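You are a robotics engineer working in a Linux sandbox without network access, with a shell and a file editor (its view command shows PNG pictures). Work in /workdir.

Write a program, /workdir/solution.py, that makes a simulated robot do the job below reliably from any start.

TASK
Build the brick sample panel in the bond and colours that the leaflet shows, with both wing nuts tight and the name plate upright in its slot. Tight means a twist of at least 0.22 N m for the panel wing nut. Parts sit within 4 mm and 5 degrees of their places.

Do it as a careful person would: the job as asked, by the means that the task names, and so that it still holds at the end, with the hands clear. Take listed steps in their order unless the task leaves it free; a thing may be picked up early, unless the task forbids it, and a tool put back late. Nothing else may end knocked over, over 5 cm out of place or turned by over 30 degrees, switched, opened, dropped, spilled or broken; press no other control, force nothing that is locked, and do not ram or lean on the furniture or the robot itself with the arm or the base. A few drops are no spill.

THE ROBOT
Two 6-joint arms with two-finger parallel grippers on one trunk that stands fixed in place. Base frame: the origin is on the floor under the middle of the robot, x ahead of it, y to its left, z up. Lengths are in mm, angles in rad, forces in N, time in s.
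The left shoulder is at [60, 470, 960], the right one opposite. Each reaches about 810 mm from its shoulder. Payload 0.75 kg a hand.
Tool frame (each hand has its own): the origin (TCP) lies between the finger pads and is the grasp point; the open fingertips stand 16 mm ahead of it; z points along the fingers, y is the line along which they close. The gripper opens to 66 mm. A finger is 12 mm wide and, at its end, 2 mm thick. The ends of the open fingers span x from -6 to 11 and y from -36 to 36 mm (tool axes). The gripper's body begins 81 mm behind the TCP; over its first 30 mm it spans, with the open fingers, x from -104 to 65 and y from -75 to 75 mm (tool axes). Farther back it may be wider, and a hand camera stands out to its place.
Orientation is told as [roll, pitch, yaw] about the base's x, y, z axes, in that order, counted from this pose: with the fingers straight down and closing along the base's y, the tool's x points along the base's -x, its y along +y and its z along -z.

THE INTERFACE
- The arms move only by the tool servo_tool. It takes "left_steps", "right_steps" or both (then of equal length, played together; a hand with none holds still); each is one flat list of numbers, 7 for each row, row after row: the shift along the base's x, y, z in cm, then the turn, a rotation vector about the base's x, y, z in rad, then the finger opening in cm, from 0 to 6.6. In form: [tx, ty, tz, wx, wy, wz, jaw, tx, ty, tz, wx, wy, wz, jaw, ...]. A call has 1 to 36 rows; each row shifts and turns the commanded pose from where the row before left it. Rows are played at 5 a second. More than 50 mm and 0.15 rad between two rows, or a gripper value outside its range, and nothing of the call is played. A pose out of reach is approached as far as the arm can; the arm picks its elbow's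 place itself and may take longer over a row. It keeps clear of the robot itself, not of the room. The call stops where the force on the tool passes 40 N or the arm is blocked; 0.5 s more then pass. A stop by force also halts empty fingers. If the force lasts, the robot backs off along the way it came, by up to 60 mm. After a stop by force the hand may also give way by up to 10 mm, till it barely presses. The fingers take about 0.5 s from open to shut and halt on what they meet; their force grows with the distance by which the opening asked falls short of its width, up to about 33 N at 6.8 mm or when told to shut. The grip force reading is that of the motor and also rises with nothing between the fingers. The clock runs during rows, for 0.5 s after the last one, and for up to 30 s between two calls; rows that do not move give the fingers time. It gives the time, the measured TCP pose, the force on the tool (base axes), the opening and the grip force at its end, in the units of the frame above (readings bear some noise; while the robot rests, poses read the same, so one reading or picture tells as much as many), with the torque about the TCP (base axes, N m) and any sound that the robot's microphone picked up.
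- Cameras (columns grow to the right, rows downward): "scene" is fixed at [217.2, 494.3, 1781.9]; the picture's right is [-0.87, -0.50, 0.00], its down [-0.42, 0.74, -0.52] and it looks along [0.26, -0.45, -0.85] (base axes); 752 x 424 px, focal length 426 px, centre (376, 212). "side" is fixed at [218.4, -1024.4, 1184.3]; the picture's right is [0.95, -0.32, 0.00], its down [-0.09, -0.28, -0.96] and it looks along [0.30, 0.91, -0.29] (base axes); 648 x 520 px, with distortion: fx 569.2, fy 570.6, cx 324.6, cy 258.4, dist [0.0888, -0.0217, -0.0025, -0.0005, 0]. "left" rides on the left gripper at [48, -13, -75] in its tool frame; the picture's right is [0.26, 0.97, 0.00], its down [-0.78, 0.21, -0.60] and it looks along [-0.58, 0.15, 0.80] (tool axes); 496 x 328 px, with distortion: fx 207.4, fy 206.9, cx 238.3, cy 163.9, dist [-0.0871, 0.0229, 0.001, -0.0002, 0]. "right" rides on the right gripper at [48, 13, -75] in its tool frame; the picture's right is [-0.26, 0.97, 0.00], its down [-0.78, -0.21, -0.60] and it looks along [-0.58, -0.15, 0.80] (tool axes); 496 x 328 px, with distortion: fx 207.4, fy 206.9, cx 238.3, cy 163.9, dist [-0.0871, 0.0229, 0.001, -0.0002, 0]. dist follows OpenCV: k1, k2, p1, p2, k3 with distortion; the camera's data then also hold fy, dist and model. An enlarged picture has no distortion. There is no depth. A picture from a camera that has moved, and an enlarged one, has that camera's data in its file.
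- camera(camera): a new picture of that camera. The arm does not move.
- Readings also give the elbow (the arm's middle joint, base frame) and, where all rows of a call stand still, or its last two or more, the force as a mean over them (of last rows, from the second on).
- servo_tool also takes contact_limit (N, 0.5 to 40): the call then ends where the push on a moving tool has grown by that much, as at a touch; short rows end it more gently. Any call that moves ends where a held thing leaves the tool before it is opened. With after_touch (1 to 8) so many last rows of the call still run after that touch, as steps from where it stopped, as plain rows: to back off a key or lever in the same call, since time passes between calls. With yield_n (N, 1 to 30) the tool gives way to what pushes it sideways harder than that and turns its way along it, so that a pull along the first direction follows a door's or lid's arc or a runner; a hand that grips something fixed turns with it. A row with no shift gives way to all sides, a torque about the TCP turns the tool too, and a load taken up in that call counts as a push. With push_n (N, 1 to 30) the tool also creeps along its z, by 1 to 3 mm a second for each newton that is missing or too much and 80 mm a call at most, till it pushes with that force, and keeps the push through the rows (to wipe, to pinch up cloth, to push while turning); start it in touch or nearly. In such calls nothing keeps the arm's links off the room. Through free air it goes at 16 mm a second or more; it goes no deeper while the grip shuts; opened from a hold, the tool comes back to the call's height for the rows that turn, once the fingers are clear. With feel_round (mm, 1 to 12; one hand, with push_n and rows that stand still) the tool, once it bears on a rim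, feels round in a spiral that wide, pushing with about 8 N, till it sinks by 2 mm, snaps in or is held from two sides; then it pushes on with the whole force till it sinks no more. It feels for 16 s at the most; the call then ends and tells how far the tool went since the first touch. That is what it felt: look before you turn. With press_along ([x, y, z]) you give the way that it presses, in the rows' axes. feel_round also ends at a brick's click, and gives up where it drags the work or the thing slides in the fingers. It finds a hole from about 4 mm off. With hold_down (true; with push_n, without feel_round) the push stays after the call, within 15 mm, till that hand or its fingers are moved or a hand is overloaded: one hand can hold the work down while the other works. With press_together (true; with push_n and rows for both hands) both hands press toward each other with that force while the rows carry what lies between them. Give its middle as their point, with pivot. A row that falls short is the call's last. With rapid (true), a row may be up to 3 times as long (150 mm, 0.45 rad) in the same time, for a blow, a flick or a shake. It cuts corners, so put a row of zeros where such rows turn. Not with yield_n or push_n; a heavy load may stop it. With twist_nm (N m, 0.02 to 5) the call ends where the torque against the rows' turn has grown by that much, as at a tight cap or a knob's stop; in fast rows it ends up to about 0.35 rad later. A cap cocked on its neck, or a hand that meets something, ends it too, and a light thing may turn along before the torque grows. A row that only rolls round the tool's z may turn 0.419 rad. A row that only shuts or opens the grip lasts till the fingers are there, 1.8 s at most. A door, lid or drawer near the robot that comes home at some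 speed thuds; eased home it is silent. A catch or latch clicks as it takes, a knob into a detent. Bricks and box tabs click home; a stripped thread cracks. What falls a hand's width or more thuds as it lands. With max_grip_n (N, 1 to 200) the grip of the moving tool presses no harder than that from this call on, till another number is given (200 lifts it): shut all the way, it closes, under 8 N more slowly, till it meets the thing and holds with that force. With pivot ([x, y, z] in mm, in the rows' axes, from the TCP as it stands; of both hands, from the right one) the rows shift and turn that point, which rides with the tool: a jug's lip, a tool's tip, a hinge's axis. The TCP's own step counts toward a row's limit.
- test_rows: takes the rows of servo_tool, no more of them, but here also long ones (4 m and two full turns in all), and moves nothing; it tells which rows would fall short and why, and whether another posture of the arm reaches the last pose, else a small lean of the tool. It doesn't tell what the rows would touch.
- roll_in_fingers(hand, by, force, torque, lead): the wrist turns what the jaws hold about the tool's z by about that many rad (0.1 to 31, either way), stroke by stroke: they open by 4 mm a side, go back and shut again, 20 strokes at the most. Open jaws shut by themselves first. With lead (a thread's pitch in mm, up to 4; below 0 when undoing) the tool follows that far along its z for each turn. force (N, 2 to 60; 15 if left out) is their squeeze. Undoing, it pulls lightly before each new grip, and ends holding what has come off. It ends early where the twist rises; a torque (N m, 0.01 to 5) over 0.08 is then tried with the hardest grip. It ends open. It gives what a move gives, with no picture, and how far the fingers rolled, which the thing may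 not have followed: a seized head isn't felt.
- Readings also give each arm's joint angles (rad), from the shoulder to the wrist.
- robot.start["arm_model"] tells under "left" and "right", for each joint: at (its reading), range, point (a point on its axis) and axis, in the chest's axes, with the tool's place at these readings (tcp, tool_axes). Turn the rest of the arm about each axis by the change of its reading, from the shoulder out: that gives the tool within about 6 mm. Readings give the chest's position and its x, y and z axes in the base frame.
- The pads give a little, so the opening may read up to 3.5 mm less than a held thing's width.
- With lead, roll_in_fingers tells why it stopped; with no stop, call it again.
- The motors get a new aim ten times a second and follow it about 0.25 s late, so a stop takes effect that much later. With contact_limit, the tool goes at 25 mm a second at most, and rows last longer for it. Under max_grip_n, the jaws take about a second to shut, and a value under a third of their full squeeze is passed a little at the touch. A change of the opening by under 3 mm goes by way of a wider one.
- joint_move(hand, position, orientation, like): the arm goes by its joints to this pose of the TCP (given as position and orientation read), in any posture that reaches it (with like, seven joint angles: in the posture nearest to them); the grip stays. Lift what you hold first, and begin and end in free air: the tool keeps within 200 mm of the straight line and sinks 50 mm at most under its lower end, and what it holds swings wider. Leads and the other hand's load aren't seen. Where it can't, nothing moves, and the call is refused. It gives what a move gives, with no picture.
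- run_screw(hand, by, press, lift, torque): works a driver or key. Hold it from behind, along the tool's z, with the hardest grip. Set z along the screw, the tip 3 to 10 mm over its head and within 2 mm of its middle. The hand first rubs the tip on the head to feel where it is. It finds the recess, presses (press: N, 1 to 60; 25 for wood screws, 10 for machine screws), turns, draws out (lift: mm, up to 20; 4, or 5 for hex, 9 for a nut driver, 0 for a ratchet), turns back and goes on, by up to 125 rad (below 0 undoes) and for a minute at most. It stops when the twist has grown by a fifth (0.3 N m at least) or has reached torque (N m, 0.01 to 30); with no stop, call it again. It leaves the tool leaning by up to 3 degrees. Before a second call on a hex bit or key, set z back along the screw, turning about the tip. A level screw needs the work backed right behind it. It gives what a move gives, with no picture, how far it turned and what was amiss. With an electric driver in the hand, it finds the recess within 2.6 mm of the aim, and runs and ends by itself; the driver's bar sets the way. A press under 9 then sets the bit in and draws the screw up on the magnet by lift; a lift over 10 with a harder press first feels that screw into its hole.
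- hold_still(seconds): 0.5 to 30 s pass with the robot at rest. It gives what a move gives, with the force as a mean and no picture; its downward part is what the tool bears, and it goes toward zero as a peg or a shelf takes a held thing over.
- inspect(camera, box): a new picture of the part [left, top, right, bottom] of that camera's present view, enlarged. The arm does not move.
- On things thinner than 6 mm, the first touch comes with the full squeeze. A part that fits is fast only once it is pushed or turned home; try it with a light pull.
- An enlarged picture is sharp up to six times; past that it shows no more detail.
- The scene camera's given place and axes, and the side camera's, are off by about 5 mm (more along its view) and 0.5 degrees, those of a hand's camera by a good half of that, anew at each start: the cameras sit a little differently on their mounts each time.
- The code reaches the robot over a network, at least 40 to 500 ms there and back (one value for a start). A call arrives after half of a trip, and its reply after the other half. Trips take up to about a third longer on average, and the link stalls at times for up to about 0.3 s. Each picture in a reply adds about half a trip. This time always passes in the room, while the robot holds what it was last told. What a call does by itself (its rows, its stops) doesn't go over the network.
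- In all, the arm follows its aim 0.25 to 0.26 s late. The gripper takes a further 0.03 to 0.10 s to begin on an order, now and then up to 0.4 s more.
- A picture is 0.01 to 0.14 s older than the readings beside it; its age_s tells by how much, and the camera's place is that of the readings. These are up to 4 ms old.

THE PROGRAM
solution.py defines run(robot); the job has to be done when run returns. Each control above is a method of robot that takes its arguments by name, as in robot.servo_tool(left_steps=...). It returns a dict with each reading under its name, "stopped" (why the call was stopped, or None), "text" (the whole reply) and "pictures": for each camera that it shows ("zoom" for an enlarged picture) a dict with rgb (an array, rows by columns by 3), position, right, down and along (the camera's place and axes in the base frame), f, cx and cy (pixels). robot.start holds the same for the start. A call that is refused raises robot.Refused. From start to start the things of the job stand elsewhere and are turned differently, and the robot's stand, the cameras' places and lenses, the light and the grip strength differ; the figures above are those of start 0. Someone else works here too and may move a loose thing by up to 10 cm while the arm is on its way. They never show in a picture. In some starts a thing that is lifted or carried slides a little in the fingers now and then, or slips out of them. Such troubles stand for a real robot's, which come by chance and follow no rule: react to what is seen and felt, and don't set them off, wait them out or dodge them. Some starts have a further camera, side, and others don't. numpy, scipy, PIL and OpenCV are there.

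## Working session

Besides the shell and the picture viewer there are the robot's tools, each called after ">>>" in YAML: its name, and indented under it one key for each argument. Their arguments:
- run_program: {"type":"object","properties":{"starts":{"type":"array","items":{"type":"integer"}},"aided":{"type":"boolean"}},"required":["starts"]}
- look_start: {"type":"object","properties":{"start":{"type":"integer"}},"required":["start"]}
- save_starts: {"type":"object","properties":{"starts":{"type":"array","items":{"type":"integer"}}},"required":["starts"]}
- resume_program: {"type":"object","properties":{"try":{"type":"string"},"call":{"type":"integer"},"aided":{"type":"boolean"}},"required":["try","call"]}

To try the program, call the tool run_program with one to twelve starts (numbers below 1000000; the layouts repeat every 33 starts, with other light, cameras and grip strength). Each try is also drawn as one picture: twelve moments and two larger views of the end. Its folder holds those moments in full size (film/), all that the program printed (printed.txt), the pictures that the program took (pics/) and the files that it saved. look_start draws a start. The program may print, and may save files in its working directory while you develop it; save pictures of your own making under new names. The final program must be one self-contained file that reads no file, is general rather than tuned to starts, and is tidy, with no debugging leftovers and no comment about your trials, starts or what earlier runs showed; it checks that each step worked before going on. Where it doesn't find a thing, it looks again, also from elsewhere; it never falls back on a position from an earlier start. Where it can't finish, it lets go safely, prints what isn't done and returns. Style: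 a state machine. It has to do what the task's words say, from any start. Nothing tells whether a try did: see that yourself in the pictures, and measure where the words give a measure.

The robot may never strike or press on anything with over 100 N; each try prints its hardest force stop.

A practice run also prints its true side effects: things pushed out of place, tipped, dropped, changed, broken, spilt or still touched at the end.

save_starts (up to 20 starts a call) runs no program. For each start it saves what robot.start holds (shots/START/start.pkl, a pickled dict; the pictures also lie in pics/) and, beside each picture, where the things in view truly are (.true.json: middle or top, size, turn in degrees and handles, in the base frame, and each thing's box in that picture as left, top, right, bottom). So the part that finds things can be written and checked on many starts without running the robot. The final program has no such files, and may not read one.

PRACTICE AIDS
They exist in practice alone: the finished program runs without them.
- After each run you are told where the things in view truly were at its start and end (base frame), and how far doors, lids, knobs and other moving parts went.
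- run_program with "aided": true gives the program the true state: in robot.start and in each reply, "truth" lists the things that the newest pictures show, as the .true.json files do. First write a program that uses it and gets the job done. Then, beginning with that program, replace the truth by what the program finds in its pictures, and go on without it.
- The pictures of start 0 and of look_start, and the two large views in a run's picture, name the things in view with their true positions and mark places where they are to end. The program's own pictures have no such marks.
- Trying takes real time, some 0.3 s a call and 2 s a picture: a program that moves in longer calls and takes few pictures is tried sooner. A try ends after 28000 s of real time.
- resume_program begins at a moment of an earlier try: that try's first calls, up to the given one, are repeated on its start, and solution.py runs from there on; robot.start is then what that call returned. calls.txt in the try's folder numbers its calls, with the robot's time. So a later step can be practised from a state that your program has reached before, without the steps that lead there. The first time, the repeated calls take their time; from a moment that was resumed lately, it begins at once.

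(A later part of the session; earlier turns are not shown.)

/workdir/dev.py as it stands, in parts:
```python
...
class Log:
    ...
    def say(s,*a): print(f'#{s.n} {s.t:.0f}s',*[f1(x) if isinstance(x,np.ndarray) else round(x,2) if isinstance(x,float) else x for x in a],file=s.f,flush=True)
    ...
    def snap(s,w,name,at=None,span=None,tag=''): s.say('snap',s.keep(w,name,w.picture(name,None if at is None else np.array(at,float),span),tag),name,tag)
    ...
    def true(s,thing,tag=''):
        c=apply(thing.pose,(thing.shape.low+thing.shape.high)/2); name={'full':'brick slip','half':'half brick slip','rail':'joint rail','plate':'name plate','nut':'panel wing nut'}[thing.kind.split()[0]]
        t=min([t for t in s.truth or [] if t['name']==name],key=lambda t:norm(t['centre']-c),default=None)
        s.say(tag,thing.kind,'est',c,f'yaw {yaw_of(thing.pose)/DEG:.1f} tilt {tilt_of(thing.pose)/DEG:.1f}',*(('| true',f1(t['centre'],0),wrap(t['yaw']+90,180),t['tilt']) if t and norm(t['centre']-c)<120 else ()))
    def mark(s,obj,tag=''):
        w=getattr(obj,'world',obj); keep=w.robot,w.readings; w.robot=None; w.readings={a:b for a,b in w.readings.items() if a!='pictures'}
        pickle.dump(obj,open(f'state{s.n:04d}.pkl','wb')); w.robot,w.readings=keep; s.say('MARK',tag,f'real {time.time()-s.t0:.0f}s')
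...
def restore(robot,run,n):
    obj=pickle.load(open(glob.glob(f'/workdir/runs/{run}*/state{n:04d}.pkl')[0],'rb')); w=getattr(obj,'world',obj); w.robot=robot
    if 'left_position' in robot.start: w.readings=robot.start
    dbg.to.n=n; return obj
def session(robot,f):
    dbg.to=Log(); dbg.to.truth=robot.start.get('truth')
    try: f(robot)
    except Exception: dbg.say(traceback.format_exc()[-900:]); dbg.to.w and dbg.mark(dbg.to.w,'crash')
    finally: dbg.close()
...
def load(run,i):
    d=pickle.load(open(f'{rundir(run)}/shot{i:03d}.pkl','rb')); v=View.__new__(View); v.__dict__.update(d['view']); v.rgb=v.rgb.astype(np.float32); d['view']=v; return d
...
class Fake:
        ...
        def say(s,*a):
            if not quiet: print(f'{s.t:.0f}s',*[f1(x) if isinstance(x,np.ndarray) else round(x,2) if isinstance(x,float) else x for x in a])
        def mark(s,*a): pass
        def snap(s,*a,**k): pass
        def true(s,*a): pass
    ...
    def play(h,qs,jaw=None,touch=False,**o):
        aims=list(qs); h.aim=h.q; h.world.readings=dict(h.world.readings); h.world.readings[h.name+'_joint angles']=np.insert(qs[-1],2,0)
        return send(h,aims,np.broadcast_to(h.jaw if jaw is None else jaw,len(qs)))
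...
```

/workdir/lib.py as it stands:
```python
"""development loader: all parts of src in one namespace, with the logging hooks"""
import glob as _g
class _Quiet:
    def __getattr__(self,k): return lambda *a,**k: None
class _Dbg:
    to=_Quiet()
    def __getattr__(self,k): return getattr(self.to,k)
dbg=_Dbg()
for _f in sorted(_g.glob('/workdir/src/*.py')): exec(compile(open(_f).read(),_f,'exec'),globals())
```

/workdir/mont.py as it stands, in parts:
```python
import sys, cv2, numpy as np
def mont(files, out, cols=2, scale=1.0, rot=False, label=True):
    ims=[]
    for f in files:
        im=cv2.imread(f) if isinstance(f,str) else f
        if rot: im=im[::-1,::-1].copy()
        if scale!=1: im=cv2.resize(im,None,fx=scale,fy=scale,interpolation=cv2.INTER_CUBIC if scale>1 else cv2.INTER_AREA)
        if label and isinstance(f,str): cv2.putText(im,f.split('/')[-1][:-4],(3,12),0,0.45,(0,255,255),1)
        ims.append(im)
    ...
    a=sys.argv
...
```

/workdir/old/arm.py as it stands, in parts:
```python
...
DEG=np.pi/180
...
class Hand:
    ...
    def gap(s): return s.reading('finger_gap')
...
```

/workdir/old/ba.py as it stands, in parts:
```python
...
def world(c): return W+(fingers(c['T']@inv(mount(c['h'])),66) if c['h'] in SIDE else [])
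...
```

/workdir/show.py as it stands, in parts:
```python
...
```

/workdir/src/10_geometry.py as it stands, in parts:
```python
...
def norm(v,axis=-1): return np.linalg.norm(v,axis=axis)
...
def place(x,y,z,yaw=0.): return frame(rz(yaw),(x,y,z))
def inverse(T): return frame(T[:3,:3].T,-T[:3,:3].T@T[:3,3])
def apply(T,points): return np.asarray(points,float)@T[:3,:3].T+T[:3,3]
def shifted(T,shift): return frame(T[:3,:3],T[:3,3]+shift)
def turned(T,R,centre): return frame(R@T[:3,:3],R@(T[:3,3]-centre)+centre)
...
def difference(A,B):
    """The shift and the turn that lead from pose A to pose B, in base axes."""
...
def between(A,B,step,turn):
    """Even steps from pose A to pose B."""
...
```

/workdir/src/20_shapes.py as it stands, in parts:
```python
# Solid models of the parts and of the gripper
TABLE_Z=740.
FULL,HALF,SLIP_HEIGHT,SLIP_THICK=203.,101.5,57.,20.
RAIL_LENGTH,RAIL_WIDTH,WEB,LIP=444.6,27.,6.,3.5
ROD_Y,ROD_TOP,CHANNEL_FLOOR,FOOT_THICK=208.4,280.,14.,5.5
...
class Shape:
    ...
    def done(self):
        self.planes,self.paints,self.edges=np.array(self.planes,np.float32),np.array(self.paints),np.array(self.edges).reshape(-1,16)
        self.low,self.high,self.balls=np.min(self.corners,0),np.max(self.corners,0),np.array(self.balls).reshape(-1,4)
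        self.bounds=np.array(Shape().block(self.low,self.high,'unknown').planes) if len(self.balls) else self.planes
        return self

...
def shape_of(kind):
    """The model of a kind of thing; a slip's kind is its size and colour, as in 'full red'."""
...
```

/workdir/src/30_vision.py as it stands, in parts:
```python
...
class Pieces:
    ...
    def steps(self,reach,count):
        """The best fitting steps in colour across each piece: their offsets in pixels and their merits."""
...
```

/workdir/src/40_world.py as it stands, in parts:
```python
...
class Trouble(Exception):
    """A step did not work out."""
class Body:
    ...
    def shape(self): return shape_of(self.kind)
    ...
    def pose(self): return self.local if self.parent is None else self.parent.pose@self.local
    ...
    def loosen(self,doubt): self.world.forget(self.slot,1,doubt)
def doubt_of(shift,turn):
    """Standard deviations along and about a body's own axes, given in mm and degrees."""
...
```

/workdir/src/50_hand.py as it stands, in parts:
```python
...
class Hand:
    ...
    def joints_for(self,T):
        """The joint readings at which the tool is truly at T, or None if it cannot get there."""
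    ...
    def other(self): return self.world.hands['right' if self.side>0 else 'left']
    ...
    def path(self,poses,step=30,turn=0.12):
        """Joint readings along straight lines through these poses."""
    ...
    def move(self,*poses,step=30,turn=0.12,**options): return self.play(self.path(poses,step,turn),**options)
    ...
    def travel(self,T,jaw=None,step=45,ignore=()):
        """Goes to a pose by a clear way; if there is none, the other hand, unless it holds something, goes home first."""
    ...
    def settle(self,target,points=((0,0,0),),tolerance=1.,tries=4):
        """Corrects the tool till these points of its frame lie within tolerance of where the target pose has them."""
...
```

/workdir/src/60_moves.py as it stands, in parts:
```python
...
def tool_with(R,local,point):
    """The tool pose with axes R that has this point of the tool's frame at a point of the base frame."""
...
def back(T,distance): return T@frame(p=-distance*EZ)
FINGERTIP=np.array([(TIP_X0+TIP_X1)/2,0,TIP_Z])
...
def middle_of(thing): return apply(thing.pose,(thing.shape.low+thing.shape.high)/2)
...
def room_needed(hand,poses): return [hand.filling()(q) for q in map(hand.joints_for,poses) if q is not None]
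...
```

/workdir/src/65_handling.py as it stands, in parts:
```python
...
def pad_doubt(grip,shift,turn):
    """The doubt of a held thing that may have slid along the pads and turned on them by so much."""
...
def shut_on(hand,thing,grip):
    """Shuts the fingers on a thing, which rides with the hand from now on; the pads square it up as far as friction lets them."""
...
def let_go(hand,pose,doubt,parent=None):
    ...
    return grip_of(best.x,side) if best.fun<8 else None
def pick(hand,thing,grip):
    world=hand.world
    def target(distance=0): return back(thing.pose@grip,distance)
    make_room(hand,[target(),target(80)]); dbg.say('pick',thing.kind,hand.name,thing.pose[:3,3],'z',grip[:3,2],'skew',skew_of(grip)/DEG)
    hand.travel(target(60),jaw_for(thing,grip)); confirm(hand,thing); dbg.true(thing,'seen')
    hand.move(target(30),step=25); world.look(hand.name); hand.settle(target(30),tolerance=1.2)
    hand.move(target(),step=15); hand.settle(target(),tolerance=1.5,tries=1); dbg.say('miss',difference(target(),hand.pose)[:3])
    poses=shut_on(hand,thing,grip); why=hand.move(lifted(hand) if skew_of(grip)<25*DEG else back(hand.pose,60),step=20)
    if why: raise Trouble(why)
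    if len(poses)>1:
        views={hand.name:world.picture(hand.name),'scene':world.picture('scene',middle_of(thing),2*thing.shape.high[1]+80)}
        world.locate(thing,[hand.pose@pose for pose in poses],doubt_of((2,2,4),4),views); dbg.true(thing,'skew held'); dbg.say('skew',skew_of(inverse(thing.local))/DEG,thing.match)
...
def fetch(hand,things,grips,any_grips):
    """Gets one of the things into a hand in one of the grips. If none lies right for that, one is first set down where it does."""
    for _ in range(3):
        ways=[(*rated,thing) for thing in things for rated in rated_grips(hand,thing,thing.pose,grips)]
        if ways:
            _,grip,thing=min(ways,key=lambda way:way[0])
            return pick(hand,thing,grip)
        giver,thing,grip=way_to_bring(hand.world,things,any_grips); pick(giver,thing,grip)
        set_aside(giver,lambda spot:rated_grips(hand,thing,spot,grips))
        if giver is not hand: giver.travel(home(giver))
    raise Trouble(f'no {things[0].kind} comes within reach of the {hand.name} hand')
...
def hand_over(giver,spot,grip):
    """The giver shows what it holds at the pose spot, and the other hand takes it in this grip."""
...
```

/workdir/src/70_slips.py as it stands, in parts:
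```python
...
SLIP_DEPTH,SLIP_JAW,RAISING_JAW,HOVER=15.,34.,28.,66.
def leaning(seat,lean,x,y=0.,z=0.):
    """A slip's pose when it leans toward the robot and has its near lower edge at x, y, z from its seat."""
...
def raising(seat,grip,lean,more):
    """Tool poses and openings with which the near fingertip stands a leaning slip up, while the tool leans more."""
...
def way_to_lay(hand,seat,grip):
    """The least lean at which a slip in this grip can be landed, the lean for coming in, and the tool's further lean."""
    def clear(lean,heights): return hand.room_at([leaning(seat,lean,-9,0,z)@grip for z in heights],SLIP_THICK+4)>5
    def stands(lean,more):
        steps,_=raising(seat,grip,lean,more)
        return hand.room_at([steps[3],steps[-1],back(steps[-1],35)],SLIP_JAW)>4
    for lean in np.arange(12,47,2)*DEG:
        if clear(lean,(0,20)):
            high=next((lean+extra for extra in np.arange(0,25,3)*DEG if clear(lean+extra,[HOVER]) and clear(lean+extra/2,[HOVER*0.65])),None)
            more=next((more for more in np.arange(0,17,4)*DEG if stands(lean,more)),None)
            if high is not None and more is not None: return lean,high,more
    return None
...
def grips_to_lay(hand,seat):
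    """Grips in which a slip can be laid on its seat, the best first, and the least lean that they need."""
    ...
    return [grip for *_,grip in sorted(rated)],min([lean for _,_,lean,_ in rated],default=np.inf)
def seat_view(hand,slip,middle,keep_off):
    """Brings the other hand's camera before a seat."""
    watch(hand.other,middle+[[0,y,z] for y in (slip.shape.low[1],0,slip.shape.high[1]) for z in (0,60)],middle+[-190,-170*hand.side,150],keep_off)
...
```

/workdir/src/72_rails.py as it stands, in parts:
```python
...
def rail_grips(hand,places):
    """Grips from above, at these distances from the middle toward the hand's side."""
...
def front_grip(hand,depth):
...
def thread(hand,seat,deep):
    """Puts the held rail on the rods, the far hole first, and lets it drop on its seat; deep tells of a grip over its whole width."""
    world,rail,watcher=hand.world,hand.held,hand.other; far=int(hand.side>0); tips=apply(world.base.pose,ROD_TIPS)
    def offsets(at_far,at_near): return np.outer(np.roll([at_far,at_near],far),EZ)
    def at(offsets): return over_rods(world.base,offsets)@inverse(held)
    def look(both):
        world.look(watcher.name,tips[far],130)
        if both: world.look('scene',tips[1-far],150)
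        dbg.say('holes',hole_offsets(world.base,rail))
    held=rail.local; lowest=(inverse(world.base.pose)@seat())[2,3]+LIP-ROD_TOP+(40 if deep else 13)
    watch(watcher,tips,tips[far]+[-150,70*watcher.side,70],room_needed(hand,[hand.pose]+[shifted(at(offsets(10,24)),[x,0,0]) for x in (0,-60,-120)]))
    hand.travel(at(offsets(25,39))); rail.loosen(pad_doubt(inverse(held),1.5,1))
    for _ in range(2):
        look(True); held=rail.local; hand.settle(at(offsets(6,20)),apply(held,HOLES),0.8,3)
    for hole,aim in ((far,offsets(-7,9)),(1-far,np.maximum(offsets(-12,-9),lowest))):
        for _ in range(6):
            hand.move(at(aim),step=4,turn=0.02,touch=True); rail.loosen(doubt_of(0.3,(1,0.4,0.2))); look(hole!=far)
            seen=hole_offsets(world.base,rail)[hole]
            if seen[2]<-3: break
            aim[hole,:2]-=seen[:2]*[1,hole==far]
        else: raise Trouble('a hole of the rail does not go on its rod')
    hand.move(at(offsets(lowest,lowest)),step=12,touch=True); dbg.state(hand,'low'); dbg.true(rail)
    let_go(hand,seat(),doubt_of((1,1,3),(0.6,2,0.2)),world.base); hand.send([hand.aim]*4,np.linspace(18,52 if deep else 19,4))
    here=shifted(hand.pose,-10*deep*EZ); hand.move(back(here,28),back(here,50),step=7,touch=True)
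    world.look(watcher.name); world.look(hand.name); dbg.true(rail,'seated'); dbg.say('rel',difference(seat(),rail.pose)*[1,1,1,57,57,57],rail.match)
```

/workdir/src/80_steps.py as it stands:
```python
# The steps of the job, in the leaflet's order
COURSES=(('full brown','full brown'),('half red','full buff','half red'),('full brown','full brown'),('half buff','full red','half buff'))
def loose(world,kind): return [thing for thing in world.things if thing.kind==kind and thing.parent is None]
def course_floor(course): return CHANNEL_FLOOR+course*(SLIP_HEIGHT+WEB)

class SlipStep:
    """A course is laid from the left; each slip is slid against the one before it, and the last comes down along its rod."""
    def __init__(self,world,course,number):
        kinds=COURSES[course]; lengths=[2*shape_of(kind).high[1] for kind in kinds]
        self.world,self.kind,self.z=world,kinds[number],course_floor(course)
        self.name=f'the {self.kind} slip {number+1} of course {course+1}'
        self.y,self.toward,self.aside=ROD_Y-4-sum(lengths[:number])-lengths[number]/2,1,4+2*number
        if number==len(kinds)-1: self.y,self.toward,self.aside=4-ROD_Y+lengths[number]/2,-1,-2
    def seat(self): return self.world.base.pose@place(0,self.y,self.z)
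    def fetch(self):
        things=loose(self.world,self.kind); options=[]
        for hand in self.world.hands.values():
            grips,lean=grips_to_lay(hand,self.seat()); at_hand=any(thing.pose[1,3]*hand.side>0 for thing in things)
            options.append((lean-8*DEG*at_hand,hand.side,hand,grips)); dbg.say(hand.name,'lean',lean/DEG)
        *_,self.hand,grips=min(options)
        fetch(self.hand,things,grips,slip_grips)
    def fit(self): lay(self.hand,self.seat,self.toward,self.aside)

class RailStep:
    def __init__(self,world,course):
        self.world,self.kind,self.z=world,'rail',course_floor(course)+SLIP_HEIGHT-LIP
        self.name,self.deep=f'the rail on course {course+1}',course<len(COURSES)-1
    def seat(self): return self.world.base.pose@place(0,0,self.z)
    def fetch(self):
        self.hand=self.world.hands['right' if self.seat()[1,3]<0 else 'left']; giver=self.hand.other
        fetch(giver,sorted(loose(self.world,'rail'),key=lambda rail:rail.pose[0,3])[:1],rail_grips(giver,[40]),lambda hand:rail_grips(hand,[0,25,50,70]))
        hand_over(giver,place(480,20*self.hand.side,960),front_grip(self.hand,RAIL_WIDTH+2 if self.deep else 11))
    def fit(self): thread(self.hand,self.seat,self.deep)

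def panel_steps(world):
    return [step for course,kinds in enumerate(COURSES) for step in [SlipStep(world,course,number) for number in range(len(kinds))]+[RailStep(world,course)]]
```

```bash
cd /workdir && cat runs/034*/solution.py; grep -v look runs/034*/log.txt | cut -c1-150 | head -60; grep -E "landed|stood|rel |edge" runs/037*/log.txt | cut -c1-170
```

```text
import sys; sys.path.insert(0,'/workdir')
from dev import *
def run(robot): session(robot,test)
def test(robot):
    w=restore(robot,'030',134); L,R=w.hands['left'],w.hands['right']; h=L
    seat=w.base.pose@place(0,ROD_Y-4-HALF/2,CHANNEL_FLOOR+63); slip=[t for t in w.things if t.kind=='half red' and t.parent is w.base][0]
    w.things.remove(slip); grip=grips_to_lay(h,seat)[0]; lean,high,more=way_to_lay(h,seat,grip); w.things.append(slip); middle=apply(seat,[-15,0,40])
    def rep(tag):
        w.picture('right',middle,150); t=[t for t in dbg.truth if t['name']=='half brick slip' and abs(t['centre'][0]-660)<40 and t['centre'][2]>800][0]; a=t['tilt']*DEG; piv=t["centre"][0]-670-10*np.cos(a)+28.5*np.sin(a)
        P=leaning(seat,a,piv,t['centre'][1]-seat[1,3]); dbg.say(tag,f'tilt {t["tilt"]} piv {piv:.1f} z {t["centre"][2]-817-10*np.sin(a)-28.5*np.cos(a):.1f} y {t["centre"][1]} gap {h.gap} tip',apply(inverse(P)@h.pose,FINGERTIP-np.sign(grip[0,1])*h.gap/2*EY),'F',f1(h.reading('force'),0)); return piv,a
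    def play(poses,jaws): h.play([h.joints_for(T) for T in poses],np.array(jaws,float),touch=True)
    piv,a=rep('start')
    for name,pull in (('A',-12),('B',-12),('B',-10),('A',-10),('C',-12),('C',-10),('B',-12),('B',-10)):
        sg=np.sign(grip[0,1]); Rl=(leaning(seat,lean+more,0)@grip)[:3,:3]; deep=leaning(seat,lean+4*DEG,piv)@grip@frame(p=7*EZ)
        far=tool_with(Rl,FINGERTIP+sg*21*EY,apply(leaning(seat,a,piv),[17,0,50]))
        h.move(back(far,25),jaw=42,step=15); h.settle(back(far,25),tolerance=1.5,tries=1); h.move(far,step=10); play(between(far,deep,4,1),np.linspace(40,24,len(between(far,deep,4,1)))); piv,a=rep('  tipped')
        h.move(back(deep,7),step=4,touch=True); h.grip(0); piv,a=rep('  regripped')
        if h.gap<15: return
        if a>1: return
        slip.put(leaning(seat,a,piv),doubt_of((1,1,1),(0.5,1,0.5)),w.base); take(h,slip,0,doubt_of((0.3,1,1.5),(1,0.7,0.7))); g=inverse(slip.local)
        at=lambda x,y,z:leaning(seat,lean,x,y,z)@inverse(slip.local)
        h.move(at(-7,-3,12)); w.look('right',middle,200); w.look('left'); h.move(at(-8,-3,9),touch=True); g=inverse(slip.local)
        h.move(at(-8,1,5),at(-8,2,0),at(-9,2,-3),at(pull,2,-4),step=4,touch=True); rep(f'{name} {pull} landed')
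        steps,jaws=raising(seat,g,lean,more); let_go(h,seat,doubt_of((2,1.5,1),(0.3,6,0.4)),w.base)
        if name=='A': play(steps,jaws)
        if name=='B':
            p=h.pose; ahead=p[:3,1]*np.sign(p[0,1]); play([p,p,shifted(p,2*ahead),shifted(p,2*ahead)],[0,24,24,24]); rep('  open'); play(steps[2:],[29]*5)
        if name=='C':
            h.rest(); rep('  rest'); h.grip(24,2); rep('  open'); play(steps[2:],[29]*5)
        rep('  raised'); h.move(back(h.pose,25),step=15,jaw=SLIP_JAW); piv,a=rep('  ==> ')
        if a>0.5: return
#135 0s start tilt 0 piv -9.0 z -0.5 y 94.0 gap 34.2 tip [-39.2 5.8 72.7] F [8 -6 -1]
#139 185s   tipped tilt 43 piv -8.9 z -0.7 y 94.0 gap 23.8 tip [-11.9 -0.3 33.6] F [5 -5 -3]
#142 188s   regripped tilt 37 piv -8.8 z -0.8 y 94.0 gap 19.4 tip [-10.0 -0.8 41.5] F [7 -6 -0]
#148 193s A -12 landed tilt 32 piv -10.4 z -0.5 y 94.0 gap 19.4 tip [-9.0 -1.0 42.5] F [12 -8 -3]
#150 196s   raised tilt 0 piv -9.0 z -0.5 y 94.0 gap 28.5 tip [-14.2 0.7 47.3] F [7 -5 -1]
#152 197s   ==>  tilt 0 piv -9.0 z -0.5 y 94.0 gap 34.3 tip [-31.5 5.8 64.2] F [9 -6 -0]
#157 203s   tipped tilt 46 piv -6.4 z 0.0 y 93.0 gap 23.9 tip [-10.3 0.4 35.2] F [8 -7 -3]
#160 206s   regripped tilt 38 piv -9.3 z -0.6 y 94.0 gap 19.5 tip [-9.3 0.7 41.6] F [4 -2 -1]
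#166 211s B -12 landed tilt 33 piv -9.9 z -0.3 y 94.0 gap 19.5 tip [-9.4 0.9 41.1] F [12 -8 -2]
#168 213s   open tilt 36 piv -8.3 z 0.1 y 94.0 gap 23.6 tip [-10.8 0.6 41.7] F [-4 3 0]
#170 215s   raised tilt 0 piv -9.0 z -0.5 y 94.0 gap 28.5 tip [-12.8 1.6 44.9] F [10 -8 -1]
#172 217s   ==>  tilt 0 piv -9.0 z -0.5 y 94.0 gap 33.6 tip [-29.8 5.8 63.9] F [8 -6 -1]
#177 223s   tipped tilt 46 piv -7.4 z 0.0 y 94.0 gap 23.6 tip [-11.6 1.1 33.0] F [6 -4 -3]
#180 225s   regripped tilt 37 piv -9.8 z 0.2 y 94.0 gap 19.5 tip [-9.8 0.4 40.6] F [0 -0 2]
#186 231s B -10 landed tilt 33 piv -7.9 z -0.3 y 94.0 gap 19.5 tip [-8.8 0.6 41.0] F [11 -8 -3]
#188 233s   open tilt 32 piv -9.4 z -0.5 y 94.0 gap 23.5 tip [-8.5 -0.3 40.6] F [-8 6 -0]
#190 235s   raised tilt 0 piv -9.0 z -0.5 y 94.0 gap 28.6 tip [-14.6 1.3 45.5] F [6 -5 -2]
#192 236s   ==>  tilt 0 piv -9.0 z -0.5 y 94.0 gap 33.7 tip [-32.1 6.8 62.6] F [8 -7 -2]
#197 242s   tipped tilt 43 piv -7.9 z -0.7 y 93.0 gap 23.8 tip [-10.5 -0.0 34.7] F [8 -6 -3]
#200 245s   regripped tilt 37 piv -9.8 z -0.8 y 94.0 gap 19.7 tip [-8.3 -0.4 41.4] F [8 -6 0]
#206 250s A -10 landed tilt 33 piv -6.9 z -0.3 y 94.0 gap 19.7 tip [-9.8 0.3 41.3] F [11 -8 -3]
#208 252s   raised tilt 0 piv -9.0 z -0.5 y 94.0 gap 28.1 tip [-13.9 -1.6 47.0] F [11 -8 -1]
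#210 254s   ==>  tilt 0 piv -9.0 z -0.5 y 94.0 gap 33.5 tip [-31.4 2.4 66.3] F [9 -6 -1]
#214 259s   tipped tilt 42 piv -8.4 z -0.9 y 94.0 gap 23.8 tip [-10.4 0.2 34.2] F [10 -7 -2]
#217 261s   regripped tilt 36 piv -9.3 z 0.1 y 94.0 gap 19.5 tip [-9.4 0.1 40.7] F [8 -7 1]
#223 267s C -12 landed tilt 33 piv -9.9 z -0.3 y 94.0 gap 19.5 tip [-9.3 1.7 40.6] F [13 -10 -3]
#225 268s   rest tilt 33 piv -9.9 z -0.3 y 94.0 gap 19.5 tip [-9.1 1.8 40.5] F [5 -4 -2]
#227 269s   open tilt 38 piv -8.3 z -0.6 y 94.0 gap 24.5 tip [-10.6 0.9 41.5] F [-1 -0 -1]
#229 271s   raised tilt 0 piv -10.0 z -0.5 y 94.0 gap 28.9 tip [-12.4 1.6 45.8] F [9 -7 -1]
#231 272s   ==>  tilt 0 piv -10.0 z -0.5 y 94.0 gap 33.4 tip [-29.3 7.3 64.1] F [8 -6 -1]
#236 278s   tipped tilt 44 piv -8.4 z -0.4 y 93.0 gap 24.3 tip [-11.7 0.6 35.3] F [8 -8 -2]
#239 281s   regripped tilt 38 piv -9.3 z -0.6 y 94.0 gap 19.3 tip [-9.9 0.5 42.0] F [10 -8 0]
#245 286s C -10 landed tilt 33 piv -6.9 z -0.3 y 94.0 gap 19.3 tip [-9.9 -0.6 43.0] F [10 -9 -2]
#247 287s   rest tilt 33 piv -7.9 z -0.3 y 93.0 gap 19.3 tip [-10.7 -0.5 42.1] F [4 -4 -1]
#249 288s   open tilt 35 piv -7.8 z -0.1 y 93.0 gap 24.7 tip [-11.0 -0.6 43.3] F [5 -4 -0]
#251 290s   raised tilt 0 piv -10.0 z -0.5 y 94.0 gap 28.6 tip [-13.7 -1.3 45.6] F [5 -5 -1]
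#253 292s   ==>  tilt 0 piv -10.0 z -0.5 y 94.0 gap 33.8 tip [-30.6 3.5 64.0] F [9 -6 -0]
#257 297s   tipped tilt 42 piv -8.4 z 0.1 y 93.0 gap 23.8 tip [-10.8 -1.1 35.0] F [7 -7 -4]
#260 299s   regripped tilt 37 piv -9.8 z -0.8 y 94.0 gap 19.4 tip [-9.8 -0.2 40.8] F [10 -7 0]
#266 304s B -12 landed tilt 33 piv -8.9 z -0.3 y 94.0 gap 19.4 tip [-9.4 1.1 41.1] F [11 -7 -2]
#268 306s   open tilt 33 piv -8.9 z -0.3 y 94.0 gap 24.4 tip [-9.6 -0.7 41.7] F [-9 6 -0]
#270 308s   raised tilt 0 piv -10.0 z -0.5 y 94.0 gap 28.5 tip [-13.8 1.1 44.7] F [3 -1 -1]
#272 310s   ==>  tilt 0 piv -10.0 z -0.5 y 94.0 gap 33.6 tip [-30.3 6.0 62.4] F [10 -7 -1]
#276 315s   tipped tilt 44 piv -8.4 z -0.4 y 93.0 gap 24.5 tip [-10.8 -0.5 35.0] F [9 -6 -2]
#279 317s   regripped tilt 37 piv -9.8 z -0.8 y 94.0 gap 19.4 tip [-9.3 -0.4 41.4] F [3 -3 1]
#285 322s B -10 landed tilt 33 piv -7.9 z -0.3 y 94.0 gap 19.4 tip [-11.1 -1.0 41.0] F [12 -8 -2]
#287 324s   open tilt 34 piv -9.4 z -0.2 y 94.0 gap 24.6 tip [-9.3 -2.0 41.8] F [-8 6 -1]
#289 326s   raised tilt 0 piv -10.0 z -0.5 y 94.0 gap 28.7 tip [-13.2 -1.7 44.3] F [10 -7 0]
#291 328s   ==>  tilt 0 piv -10.0 z -0.5 y 94.0 gap 33.4 tip [-30.5 2.9 62.4] F [9 -7 0]
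#18 26s edge [-4.8 -102.9 10.2 -6.8 100.1 9.7]
#19 29s landed left [642.3 53.1 806.9] q [0.58 1.14 0.70 0.28 0.61 1.88] F [14.6 -8.1 -5.3] M [0.28 0.08 0.11] gap 19.6 33.3
#24 34s stood full brown est [670.7 42.7 782.8] yaw 0.1 tilt 0.1 | true [671 43 782] 0.0 0
#24 34s rel [0.5 -0.2 0.1 -0.0 0.1 0.1] 0.66
#41 60s edge [-12.3 -101.8 6.4 -12.3 101.2 6.2]
#42 62s landed right [652.7 -170.9 808.4] q [0.41 1.07 0.72 0.24 0.95 1.76] F [10.3 3.6 -7.8] M [-0.15 -0.15 -0.05] gap 19.7 33.2
#47 68s stood full brown est [670.1 -162.2 782.8] yaw 0.1 tilt 0.2 | true [670 -163 782] 0.0 0
#47 68s rel [0.0 0.7 0.4 -0.1 0.2 0.1] 0.44
#100 134s rel [0.4 0.1 -0.2 -0.3 0.2 -0.0] 0.61
#115 156s edge [-7.6 -53.7 7.2 -7.5 47.8 7.3]
#116 158s landed left [637.2 101.1 869.9] q [0.64 0.98 0.74 -0.28 0.86 2.33] F [11.9 -8.8 -4.3] M [-0.05 0.09 -0.03] gap 19.4 33.6
#121 164s stood half red est [670.8 93.7 845.3] yaw 0.2 tilt 0.2 | true [671 93 845] 0.0 0
#121 164s rel [0.9 -0.1 -0.3 0.1 -0.2 0.2] 0.75
#138 192s edge [-10.2 -108.4 7.3 -9.4 94.6 8.0]
#139 195s landed right [648.1 -70.4 865.4] q [0.48 1.09 0.64 0.61 0.82 1.53] F [18.8 8.4 -6.1] M [-0.37 0.04 0.13] gap 19.7 33.0
#144 200s stood full buff est [669.8 -58.2 845.6] yaw 0.3 tilt 1.0 | true [671 -59 845] 0.0 0
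#144 200s rel [-0.7 0.3 0.0 0.1 1.0 0.3] 0.38
```

```bash
cd /workdir && cat > t3.py <<'E'
from dev import *
for run,idx in (('037',range(44,57)),('039',range(0,43,3))):
  for i in idx:
    d=load(run,i); print(run,i,d['n'],d['cam'],[(t['centre'],t['yaw'],t['tilt']) for t in d['truth'] if abs(t['centre'][0]-665)<20 and 840<t['centre'][2]<865 and t['centre'][1]>-100])
E
python3 t3.py; python3 show.py 037 "[50,52,54,55]" 2 1.3 e
```

```text
037 44 114 right [([656.0, 90.0, 853.0], -90.0, 32)]
037 45 115 left [([656.0, 90.0, 853.0], -90.0, 32)]
037 46 120 right [([671.0, 93.0, 845.0], -90.0, 0)]
037 47 121 left [([671.0, 93.0, 845.0], -90.0, 0)]
037 48 123 right [([671.0, 93.0, 845.0], -90.0, 0)]
037 49 125 right [([671.0, 93.0, 845.0], -90.0, 0)]
037 50 132 left [([671.0, 93.0, 845.0], -90.0, 0)]
037 51 133 right [([671.0, 93.0, 845.0], -90.0, 0)]
037 52 137 left [([671.0, 93.0, 845.0], -90.0, 0), ([657.0, -66.0, 855.0], -90.0, 26)]
037 53 138 right [([671.0, 93.0, 845.0], -90.0, 0), ([657.0, -66.0, 855.0], -90.0, 26)]
037 54 143 left [([671.0, 94.0, 845.0], -90.0, 0), ([671.0, -59.0, 845.0], -90.0, 0)]
037 55 144 right [([671.0, 94.0, 845.0], -90.0, 0), ([671.0, -59.0, 845.0], -90.0, 0)]
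037 56 146 left [([671.0, 94.0, 845.0], -90.0, 0), ([671.0, -59.0, 845.0], -90.0, 0)]
039 0 146 left [([668.0, 94.0, 847.0], -90.0, 11), ([671.0, -59.0, 845.0], -90.0, 0)]
039 3 154 scene [([668.0, 94.0, 847.0], -90.0, 11), ([671.0, -59.0, 845.0], -90.0, 0)]
039 6 163 left [([668.0, 94.0, 847.0], -90.0, 11), ([671.0, -59.0, 845.0], -90.0, 0)]
039 9 174 left [([668.0, 94.0, 847.0], -90.0, 11), ([671.0, -59.0, 845.0], -90.0, 0)]
039 12 180 right [([668.0, 94.0, 847.0], -90.0, 11), ([671.0, -59.0, 845.0], -90.0, 0)]
039 15 188 left [([668.0, 94.0, 847.0], -90.0, 11), ([671.0, -59.0, 845.0], -90.0, 0)]
039 18 200 right [([668.0, 94.0, 847.0], -90.0, 11), ([671.0, -59.0, 845.0], -90.0, 0)]
039 21 209 left [([668.0, 94.0, 847.0], -90.0, 11), ([671.0, -59.0, 845.0], -90.0, 0)]
039 24 217 left [([668.0, 94.0, 847.0], -90.0, 11), ([671.0, -59.0, 845.0], -90.0, 0)]
039 27 223 scene [([668.0, 94.0, 847.0], -90.0, 11), ([671.0, -59.0, 845.0], -90.0, 0)]
039 30 231 scene [([668.0, 94.0, 847.0], -90.0, 11), ([671.0, -59.0, 845.0], -90.0, 0)]
039 33 238 left [([668.0, 94.0, 847.0], -90.0, 11), ([671.0, -59.0, 845.0], -90.0, 0)]
039 36 243 left [([668.0, 94.0, 847.0], -90.0, 11), ([671.0, -59.0, 845.0], -90.0, 0)]
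039 39 256 right [([668.0, 94.0, 847.0], -90.0, 11), ([671.0, -59.0, 845.0], -90.0, 0)]
039 42 263 left [([668.0, 94.0, 847.0], -90.0, 11), ([671.0, -59.0, 845.0], -90.0, 0)]
```

View /workdir/v/a.png

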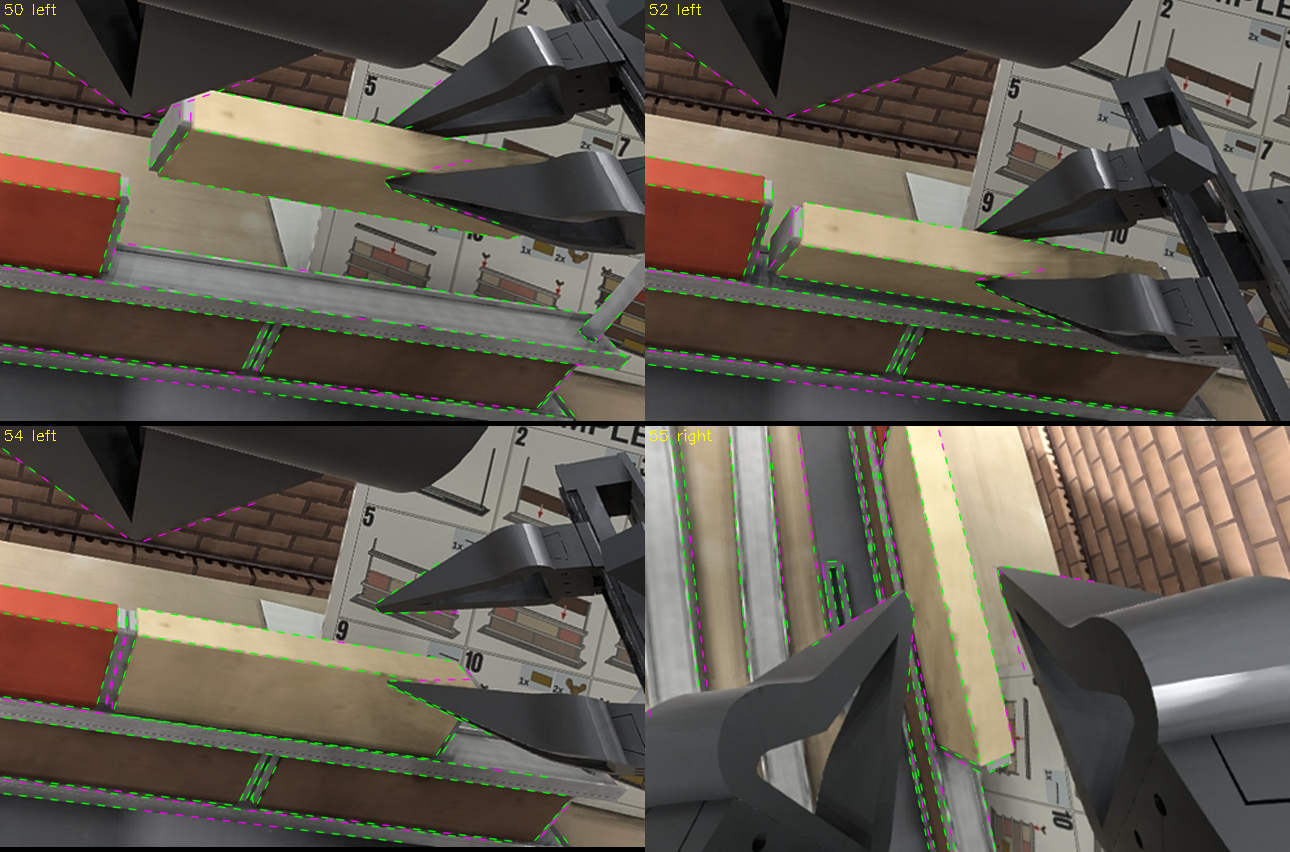

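```bash
cd /workdir && ls v | head -80; ls runs/001*/ runs/001*/pics | head -40
```

```text
a.png
b.png
c.png
o1.txt
o2.txt
off0.txt
off1.txt
off10.txt
off11.txt
off12.txt
off13.txt
off14.txt
off15.txt
off16.txt
off17.txt
off18.txt
off19.txt
off2.txt
off3.txt
off4.txt
off5.txt
off6.txt
off7.txt
off8.txt
off9.txt
profls: cannot access 'runs/001*/': No such file or directory
ls: cannot access 'runs/001*/pics': No such file or directory
```

```bash
cd /workdir && ls; ls runs | head -50 | tr '\n' ' '; df -h . | tail -1
```

```text
__pycache__
dev.py
f1.txt
fork.py
fr.py
kp.py
lg
lib.py
mont.py
off.py
old
pics
rec.py
runs
shots
show.py
sol_panel.py
solution.py
src
start0
t1.py
t2.py
t3.py
t4.py
v
002_start1 003_start0 005_start0 006_start0 006_start2 007_start0 008_start0 009_start2 010_start2 011_start2 012_start2 013_start2 014_start2 015_start2 016_start0 017_start0 018_start0 019_start0 020_start0 021_start0 022_start0 023_start0 024_start0 025_start0 026_start2 027_start0 028_start0 029_start0 030_start0 031_start0 032_start0 033_start0 034_start0 035_start2 036_start2 037_start0 038_start0 039_start0 040_start0 /dev/vda        252G  2.7G   79G   4% /
```

```bash
cd /workdir && ls runs/002_start1 runs/002_start1/pics pics | head -60; cat mont.py
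```

```text
pics:

runs/002_start1:
pics

runs/002_start1/pics:
000_left.json
000_left.png
000_right.json
000_right.png
000_scene.json
000_scene.png
000_side.json
000_side.png
import sys, cv2, numpy as np
def mont(files, out, cols=2, scale=1.0, rot=False, label=True):
    ims=[]
    for f in files:
        im=cv2.imread(f) if isinstance(f,str) else f
        if rot: im=im[::-1,::-1].copy()
        if scale!=1: im=cv2.resize(im,None,fx=scale,fy=scale,interpolation=cv2.INTER_CUBIC if scale>1 else cv2.INTER_AREA)
        if label and isinstance(f,str): cv2.putText(im,f.split('/')[-1][:-4],(3,12),0,0.45,(0,255,255),1)
        ims.append(im)
    h=max(i.shape[0] for i in ims); w=max(i.shape[1] for i in ims)
    rows=(len(ims)+cols-1)//cols
    M=np.zeros((rows*h,cols*w,3),np.uint8)
    for k,i in enumerate(ims):
        M[k//cols*h:k//cols*h+i.shape[0],k%cols*w:k%cols*w+i.shape[1]]=i
    cv2.imwrite(out,M)
if __name__=='__main__':
    a=sys.argv
    mont(a[5:],a[1],int(a[2]),float(a[3]),a[4]=='r')
```

```bash
cd /workdir && cat > src/68_step.py <<'E'
# What all steps of the job have in common
def loose(world,kind): return [thing for thing in world.things if thing.kind==kind and thing.parent is None]

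class Step:
    """A part is fetched, fitted and checked; one that does not sit right is mended."""
    def __init__(self,world,kind,name):
        self.world,self.kind,self.name=world,kind,name
        self.hand=self.part=None
    def misfit(self):
        """How far the middle of the part is from its place, and how far the part is turned."""
        seat=self.seat(); turn=difference(seat,self.part.pose)[3:]
        return middle_of(self.part)-apply(seat,self.part.shape.middle),turn
E
python3 - <<'E'
p='/workdir/src/20_shapes.py'; s=open(p).read()
s=s.replace("""        self.bounds=""","""        self.middle=(self.low+self.high)/2
        self.bounds=""")
open(p,'w').write(s)
p='/workdir/src/60_moves.py'; s=open(p).read()
s=s.replace("apply(thing.pose,(thing.shape.low+thing.shape.high)/2)","apply(thing.pose,thing.shape.middle)")
open(p,'w').write(s)
p='/workdir/src/70_slips.py'; s=open(p).read()
s=s[:s.index("def seat_view")]
s=s.replace("""        if clear(lean,(0,20)):
            high=next((lean+extra for extra in np.arange(0,25,3)*DEG if clear(lean+extra,[HOVER]) and clear(lean+extra/2,[HOVER*0.65])),None)""","""        if clear(lean,[0]) and clear(lean-DEG,[0]):
            high=next((lean+extra for extra in np.arange(0,25,2)*DEG if all(clear(lean+extra*part,[HOVER*part]) for part in (1,0.65,0.3))),None)""")
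s=s.replace("for lean in np.arange(12,47,2)*DEG","for lean in np.arange(12,49,2)*DEG")
s+='''def course_floor(course): return CHANNEL_FLOOR+course*(SLIP_HEIGHT+WEB)

class SlipStep(Step):
    """A course is laid from the left; each slip is slid against the one before it, and the last comes down along its rod."""
    def __init__(self,world,course,number):
        kinds=COURSES[course]; lengths=[2*shape_of(kind).high[1] for kind in kinds]
        super().__init__(world,kinds[number],f'the {kinds[number]} slip {number+1} of course {course+1}')
        self.z,self.last,self.way=course_floor(course),number==len(kinds)-1,None
        self.y,self.toward,self.aside=ROD_Y-4-sum(lengths[:number])-lengths[number]/2,1,4+2*number
        if self.last: self.y,self.toward,self.aside=4-ROD_Y+lengths[number]/2,-1,-2
    def seat(self): return self.world.base.pose@place(0,self.y,self.z)
    def fetch(self):
        things=loose(self.world,self.kind); options=[]
        for hand in self.world.hands.values():
            grips,lean=grips_to_lay(hand,self.seat()); at_hand=any(thing.pose[1,3]*hand.side>0 for thing in things)
            options.append((lean-8*DEG*at_hand,hand.side,hand,grips)); dbg.say(hand.name,'lean',lean/DEG)
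        *_,self.hand,grips=min(options)
        self.part=fetch(self.hand,things,grips,slip_grips)
    def plan(self):
        self.way=way_to_lay(self.hand,self.seat(),inverse(self.part.local))
        if self.way is None: raise Trouble(f'the {self.kind} slip cannot be laid in this grip')
        dbg.say('lean',np.array(self.way)/DEG)
    def at(self,x,y,z):
        """The tool's pose when the slip's near lower edge is at x, z from the seat and y beyond it."""
        return leaning(self.seat(),np.interp(z,[0,HOVER],self.way[:2]),x,self.toward*y,z)@inverse(self.part.local)
    def edge(self):
        """The x, y and z of both ends of the slip's near lower edge."""
        ends=[[-SLIP_THICK/2,y,0] for y in (self.part.shape.low[1],self.part.shape.high[1])]
        return apply(inverse(self.seat())@self.part.pose,ends).T
    def look(self):
        self.world.look(self.hand.other.name,apply(self.seat(),[-15,0,40]),1.2*FULL); self.world.look(self.hand.name)
    def watch(self,poses):
        middle,end=apply(self.seat(),[-15,0,40]),self.part.shape.high[1]
        points=middle+[[0,y,z] for y in (-end,0,end) for z in (0,60)]
        watch(self.hand.other,points,middle+[-190,-170*self.hand.side,150],room_needed(self.hand,poses))
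    def fit(self):
        hand=self.hand; self.plan(); self.watch([self.at(-6,0,z) for z in (0,72,140)])
        hand.travel(self.at(-8,-max(self.aside,3),HOVER+4)); self.part.loosen(pad_doubt(inverse(self.part.local),2,1.5)); self.look(); dbg.true(self.part,'hover')
        self.plan(); self.enter(); hand.move(self.at(-8,-self.aside,9),step=15,touch=True)
        self.look(); dbg.true(self.part,'low'); dbg.say('edge',self.edge()); self.land(); self.stand_up()
    def enter(self):
        """Lowers the slip beside its neighbour; the last of a course has to find its gap."""
        hand=self.hand
        for attempt in range(4):
            hand.settle(self.at(-8,-max(self.aside,1),HOVER),tolerance=1.2,tries=2)
            if not self.last: return
            hand.move(*(self.at(-8,attempt-self.aside,z) for z in (HOVER-2,SLIP_HEIGHT-18)),step=9,touch=True)
            self.part.loosen(pad_doubt(inverse(self.part.local),1,1.5)); self.world.look(hand.other.name); dbg.say('gap',self.edge())
            if self.edge()[2].max()<SLIP_HEIGHT-7: return
        raise Trouble(f'the {self.kind} slip does not go into its gap')
    def land(self):
        """Sets the near lower edge down in the channel and draws it against the near lip."""
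        depth,pull,way_in=4,11,[self.at(-8,3,7)]
        for _ in range(4):
            self.hand.move(*way_in,self.at(-9,2,1-depth),self.at(-pull,2,-depth),step=4,touch=True)
            x,_,z=self.edge(); dbg.say('landed',self.edge(),depth,pull); dbg.snap(self.world,self.hand.other.name,middle_of(self.part),250); dbg.true(self.part)
            if z.mean()<1.7 and x.max()<-9: return
            if z.mean()<1.7: pull,way_in=pull+1.2,[]
            elif x.min()<-11.5: pull,way_in=pull-1,[self.at(-7,2,4)]
            else: depth,way_in=depth+3,[]
    def stand_up(self):
        hand=self.hand; lean,_,more=self.way; steps,_=raising(self.seat(),inverse(self.part.local),lean,more)
        let_go(hand,self.seat(),doubt_of((2,1.5,1),(0.3,6,0.4)),self.world.base)
        here=hand.pose; ahead=shifted(here,2*here[:3,1]*np.sign(here[0,1]))
        hand.play([hand.joints_for(T) for T in (here,here,ahead,ahead)],[0,24,24,24],touch=True)
        hand.play([hand.joints_for(T) for T in steps[2:]],[RAISING_JAW+1]*5,touch=True)
        hand.move(back(hand.pose,35),step=15,jaw=SLIP_JAW)
    def check(self):
        self.look(); shift,turn=self.misfit(); dbg.true(self.part,'stood'); dbg.say('rel',shift,turn/DEG,self.part.match)
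        return (np.abs(shift)<[2.5,3,1.8]).all() and norm(turn)<3.5*DEG and (self.last or shift[1]>-1.8)
    def mend(self):
        """The far finger tips the slip back between the fingers, and it is lifted a little and landed anew."""
        hand,slip,seat=self.hand,self.part,self.seat(); along=self.misfit()[0][1]; self.world.things.remove(slip)
        grip=grips_to_lay(hand,seat)[0][0]; self.way=lean,_,more=way_to_lay(hand,seat,grip); self.world.things.append(slip)
        behind=tool_with((leaning(seat,lean+more,0)@grip)[:3,:3],FINGERTIP+np.sign(grip[0,1])*21*EY,apply(slip.pose,[17,0,50]))
        held=leaning(seat,lean+4*DEG,-9.5,along); deep=back(held@grip,-7); self.watch([behind,back(behind,60)])
        hand.travel(back(behind,25),42,ignore=[slip]); hand.settle(back(behind,25),tolerance=1.5,tries=2); hand.move(behind,step=10)
        poses=between(behind,deep,4,1); hand.play([hand.joints_for(T) for T in poses],np.linspace(40,24,len(poses)),touch=True)
        hand.move(held@grip,step=4,touch=True); slip.put(hand.pose@inverse(grip),doubt_of(1,1)); shut_on(hand,slip,grip)
        slip.loosen(pad_doubt(grip,2,1.5)); hand.move(self.at(-7,-2,12)); self.look(); dbg.true(slip,'again'); self.land(); self.stand_up()
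'''
open(p,'w').write(s)
p='/workdir/src/65_handling.py'; s=open(p).read()
s=s.replace("""            return pick(hand,thing,grip)
""","""            pick(hand,thing,grip)
            return thing
""")
open(p,'w').write(s)
p='/workdir/src/72_rails.py'; s=open(p).read()
s=s.replace("""
    world.look(watcher.name); world.look(hand.name); dbg.true(rail,'seated'); dbg.say('rel',difference(seat(),rail.pose)*[1,1,1,57,57,57],rail.match)""","")
s+='''
class RailStep(Step):
    def __init__(self,world,course):
        super().__init__(world,'rail',f'the rail on course {course+1}')
        self.z,self.deep=course_floor(course)+SLIP_HEIGHT-LIP,course<len(COURSES)-1
    def seat(self): return self.world.base.pose@place(0,0,self.z)
    def fetch(self):
        self.hand=self.world.hands['right' if self.seat()[1,3]<0 else 'left']; giver=self.hand.other
        nearest=sorted(loose(self.world,'rail'),key=lambda rail:rail.pose[0,3])[:1]
        self.part=fetch(giver,nearest,rail_grips(giver,[40]),lambda hand:rail_grips(hand,[0,25,50,70]))
        hand_over(giver,place(480,20*self.hand.side,960),front_grip(self.hand,RAIL_WIDTH+2 if self.deep else 11))
    def fit(self): thread(self.hand,self.seat,self.deep)
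    def check(self):
        self.world.look(self.hand.other.name); self.world.look(self.hand.name)
        shift,turn=self.misfit(); dbg.true(self.part,'seated'); dbg.say('rel',shift,turn/DEG,self.part.match)
        return norm(shift)<3.5 and norm(turn)<4*DEG
'''
open(p,'w').write(s)
p='/workdir/src/20_shapes.py'; s=open(p).read()
s=s.replace("""# Solid models of the parts and of the gripper
""","""# The job and solid models of its parts and of the gripper
COURSES=(('full brown','full brown'),('half red','full buff','half red'),('full brown','full brown'),('half buff','full red','half buff'))
""")
open(p,'w').write(s)
open('/workdir/src/80_steps.py','w').write('''# The steps of the job, in the leaflet's order
def panel_steps(world):
    return [step for course,kinds in enumerate(COURSES) for step in [SlipStep(world,course,number) for number in range(len(kinds))]+[RailStep(world,course)]]
''')
E
cat > solution.py <<'E'
import sys; sys.path.insert(0,'/workdir')
from dev import *
def run(robot): session(robot,test)
def test(robot):
    w=restore(robot,'039',248); steps=panel_steps(w)[7:]
    dbg.snap(w,'scene',[720,-350,900],420,'leaflet')
    for step in steps:
        dbg.say('STEP',step.name)
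        if step is steps[0]: step.hand=w.hands['left']; step.part=step.hand.held
        else: step.fetch(); dbg.mark(w,'fetched')
        step.fit(); ok=step.check(); dbg.mark(w,'fitted')
        if step is steps[0] or not ok and step.kind!='rail': step.mend(); ok=step.check(); dbg.mark(w,'mended')
        shift,turn=step.misfit()
        if norm(shift)>4.5 or norm(turn)>5*DEG: return
E
cat t1.py off.py
```

```text
from dev import *
import sys,io,contextlib
route=Hand.route
def timed(h,goal,*a):
    t=time.time(); r=route(h,goal,*a)
    if time.time()-t>1 or r is None: print('ROUTE',h.name,f'{time.time()-t:.1f}s',r and len(r),f1(h.pose[:3,3],0),f1(h.q),'->',f1(h.pose_at(goal)[:3,3],0),f1(goal),'rooms',f1([h.clearance(*a)(q) for q in (h.q,goal)]))
    return r
Hand.route=timed
for n in map(int,sys.argv[1:]):
    offline(); w,L,R=fake_world(n); t0=time.time(); out=io.StringIO(); err=''
    with contextlib.redirect_stdout(out):
        try:
            for step in panel_steps(w): print('STEP',step.name); step.fetch(); step.fit()
        except Trouble as e: err=f'{step.name}: {e}'; print(traceback.format_exc()[-700:])
    open(f'v/off{n}.txt','w').write(out.getvalue()); lines=out.getvalue().split('\n')
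    print(n,w.base.pose[:2,3],f'{dbg.to.t:.0f}s cpu {time.time()-t0:.0f}','picks',sum(' pick ' in l for l in lines),'skews',[l.split()[-1] for l in lines if ' pick ' in l and not l.endswith(' 0.0')],'leans',[int(float(l.split()[2])+.5) for l in lines if 's lean' in l],err,flush=True)
"""runs solution.test offline: off.py start"""
import sys,re
from dev import *
offline(); src=open('solution.py').read()
src=re.sub(r"    def rep\(tag\):\n.*\n.*\n","    def rep(tag): dbg.say(tag); return -8,0\n",src); g={}; exec(src,g); r=Fake(int(sys.argv[1])); r.start=dict(r.start,truth=r.truth)
if 'restore(' in src: r.start={}
g['test'](r)
```

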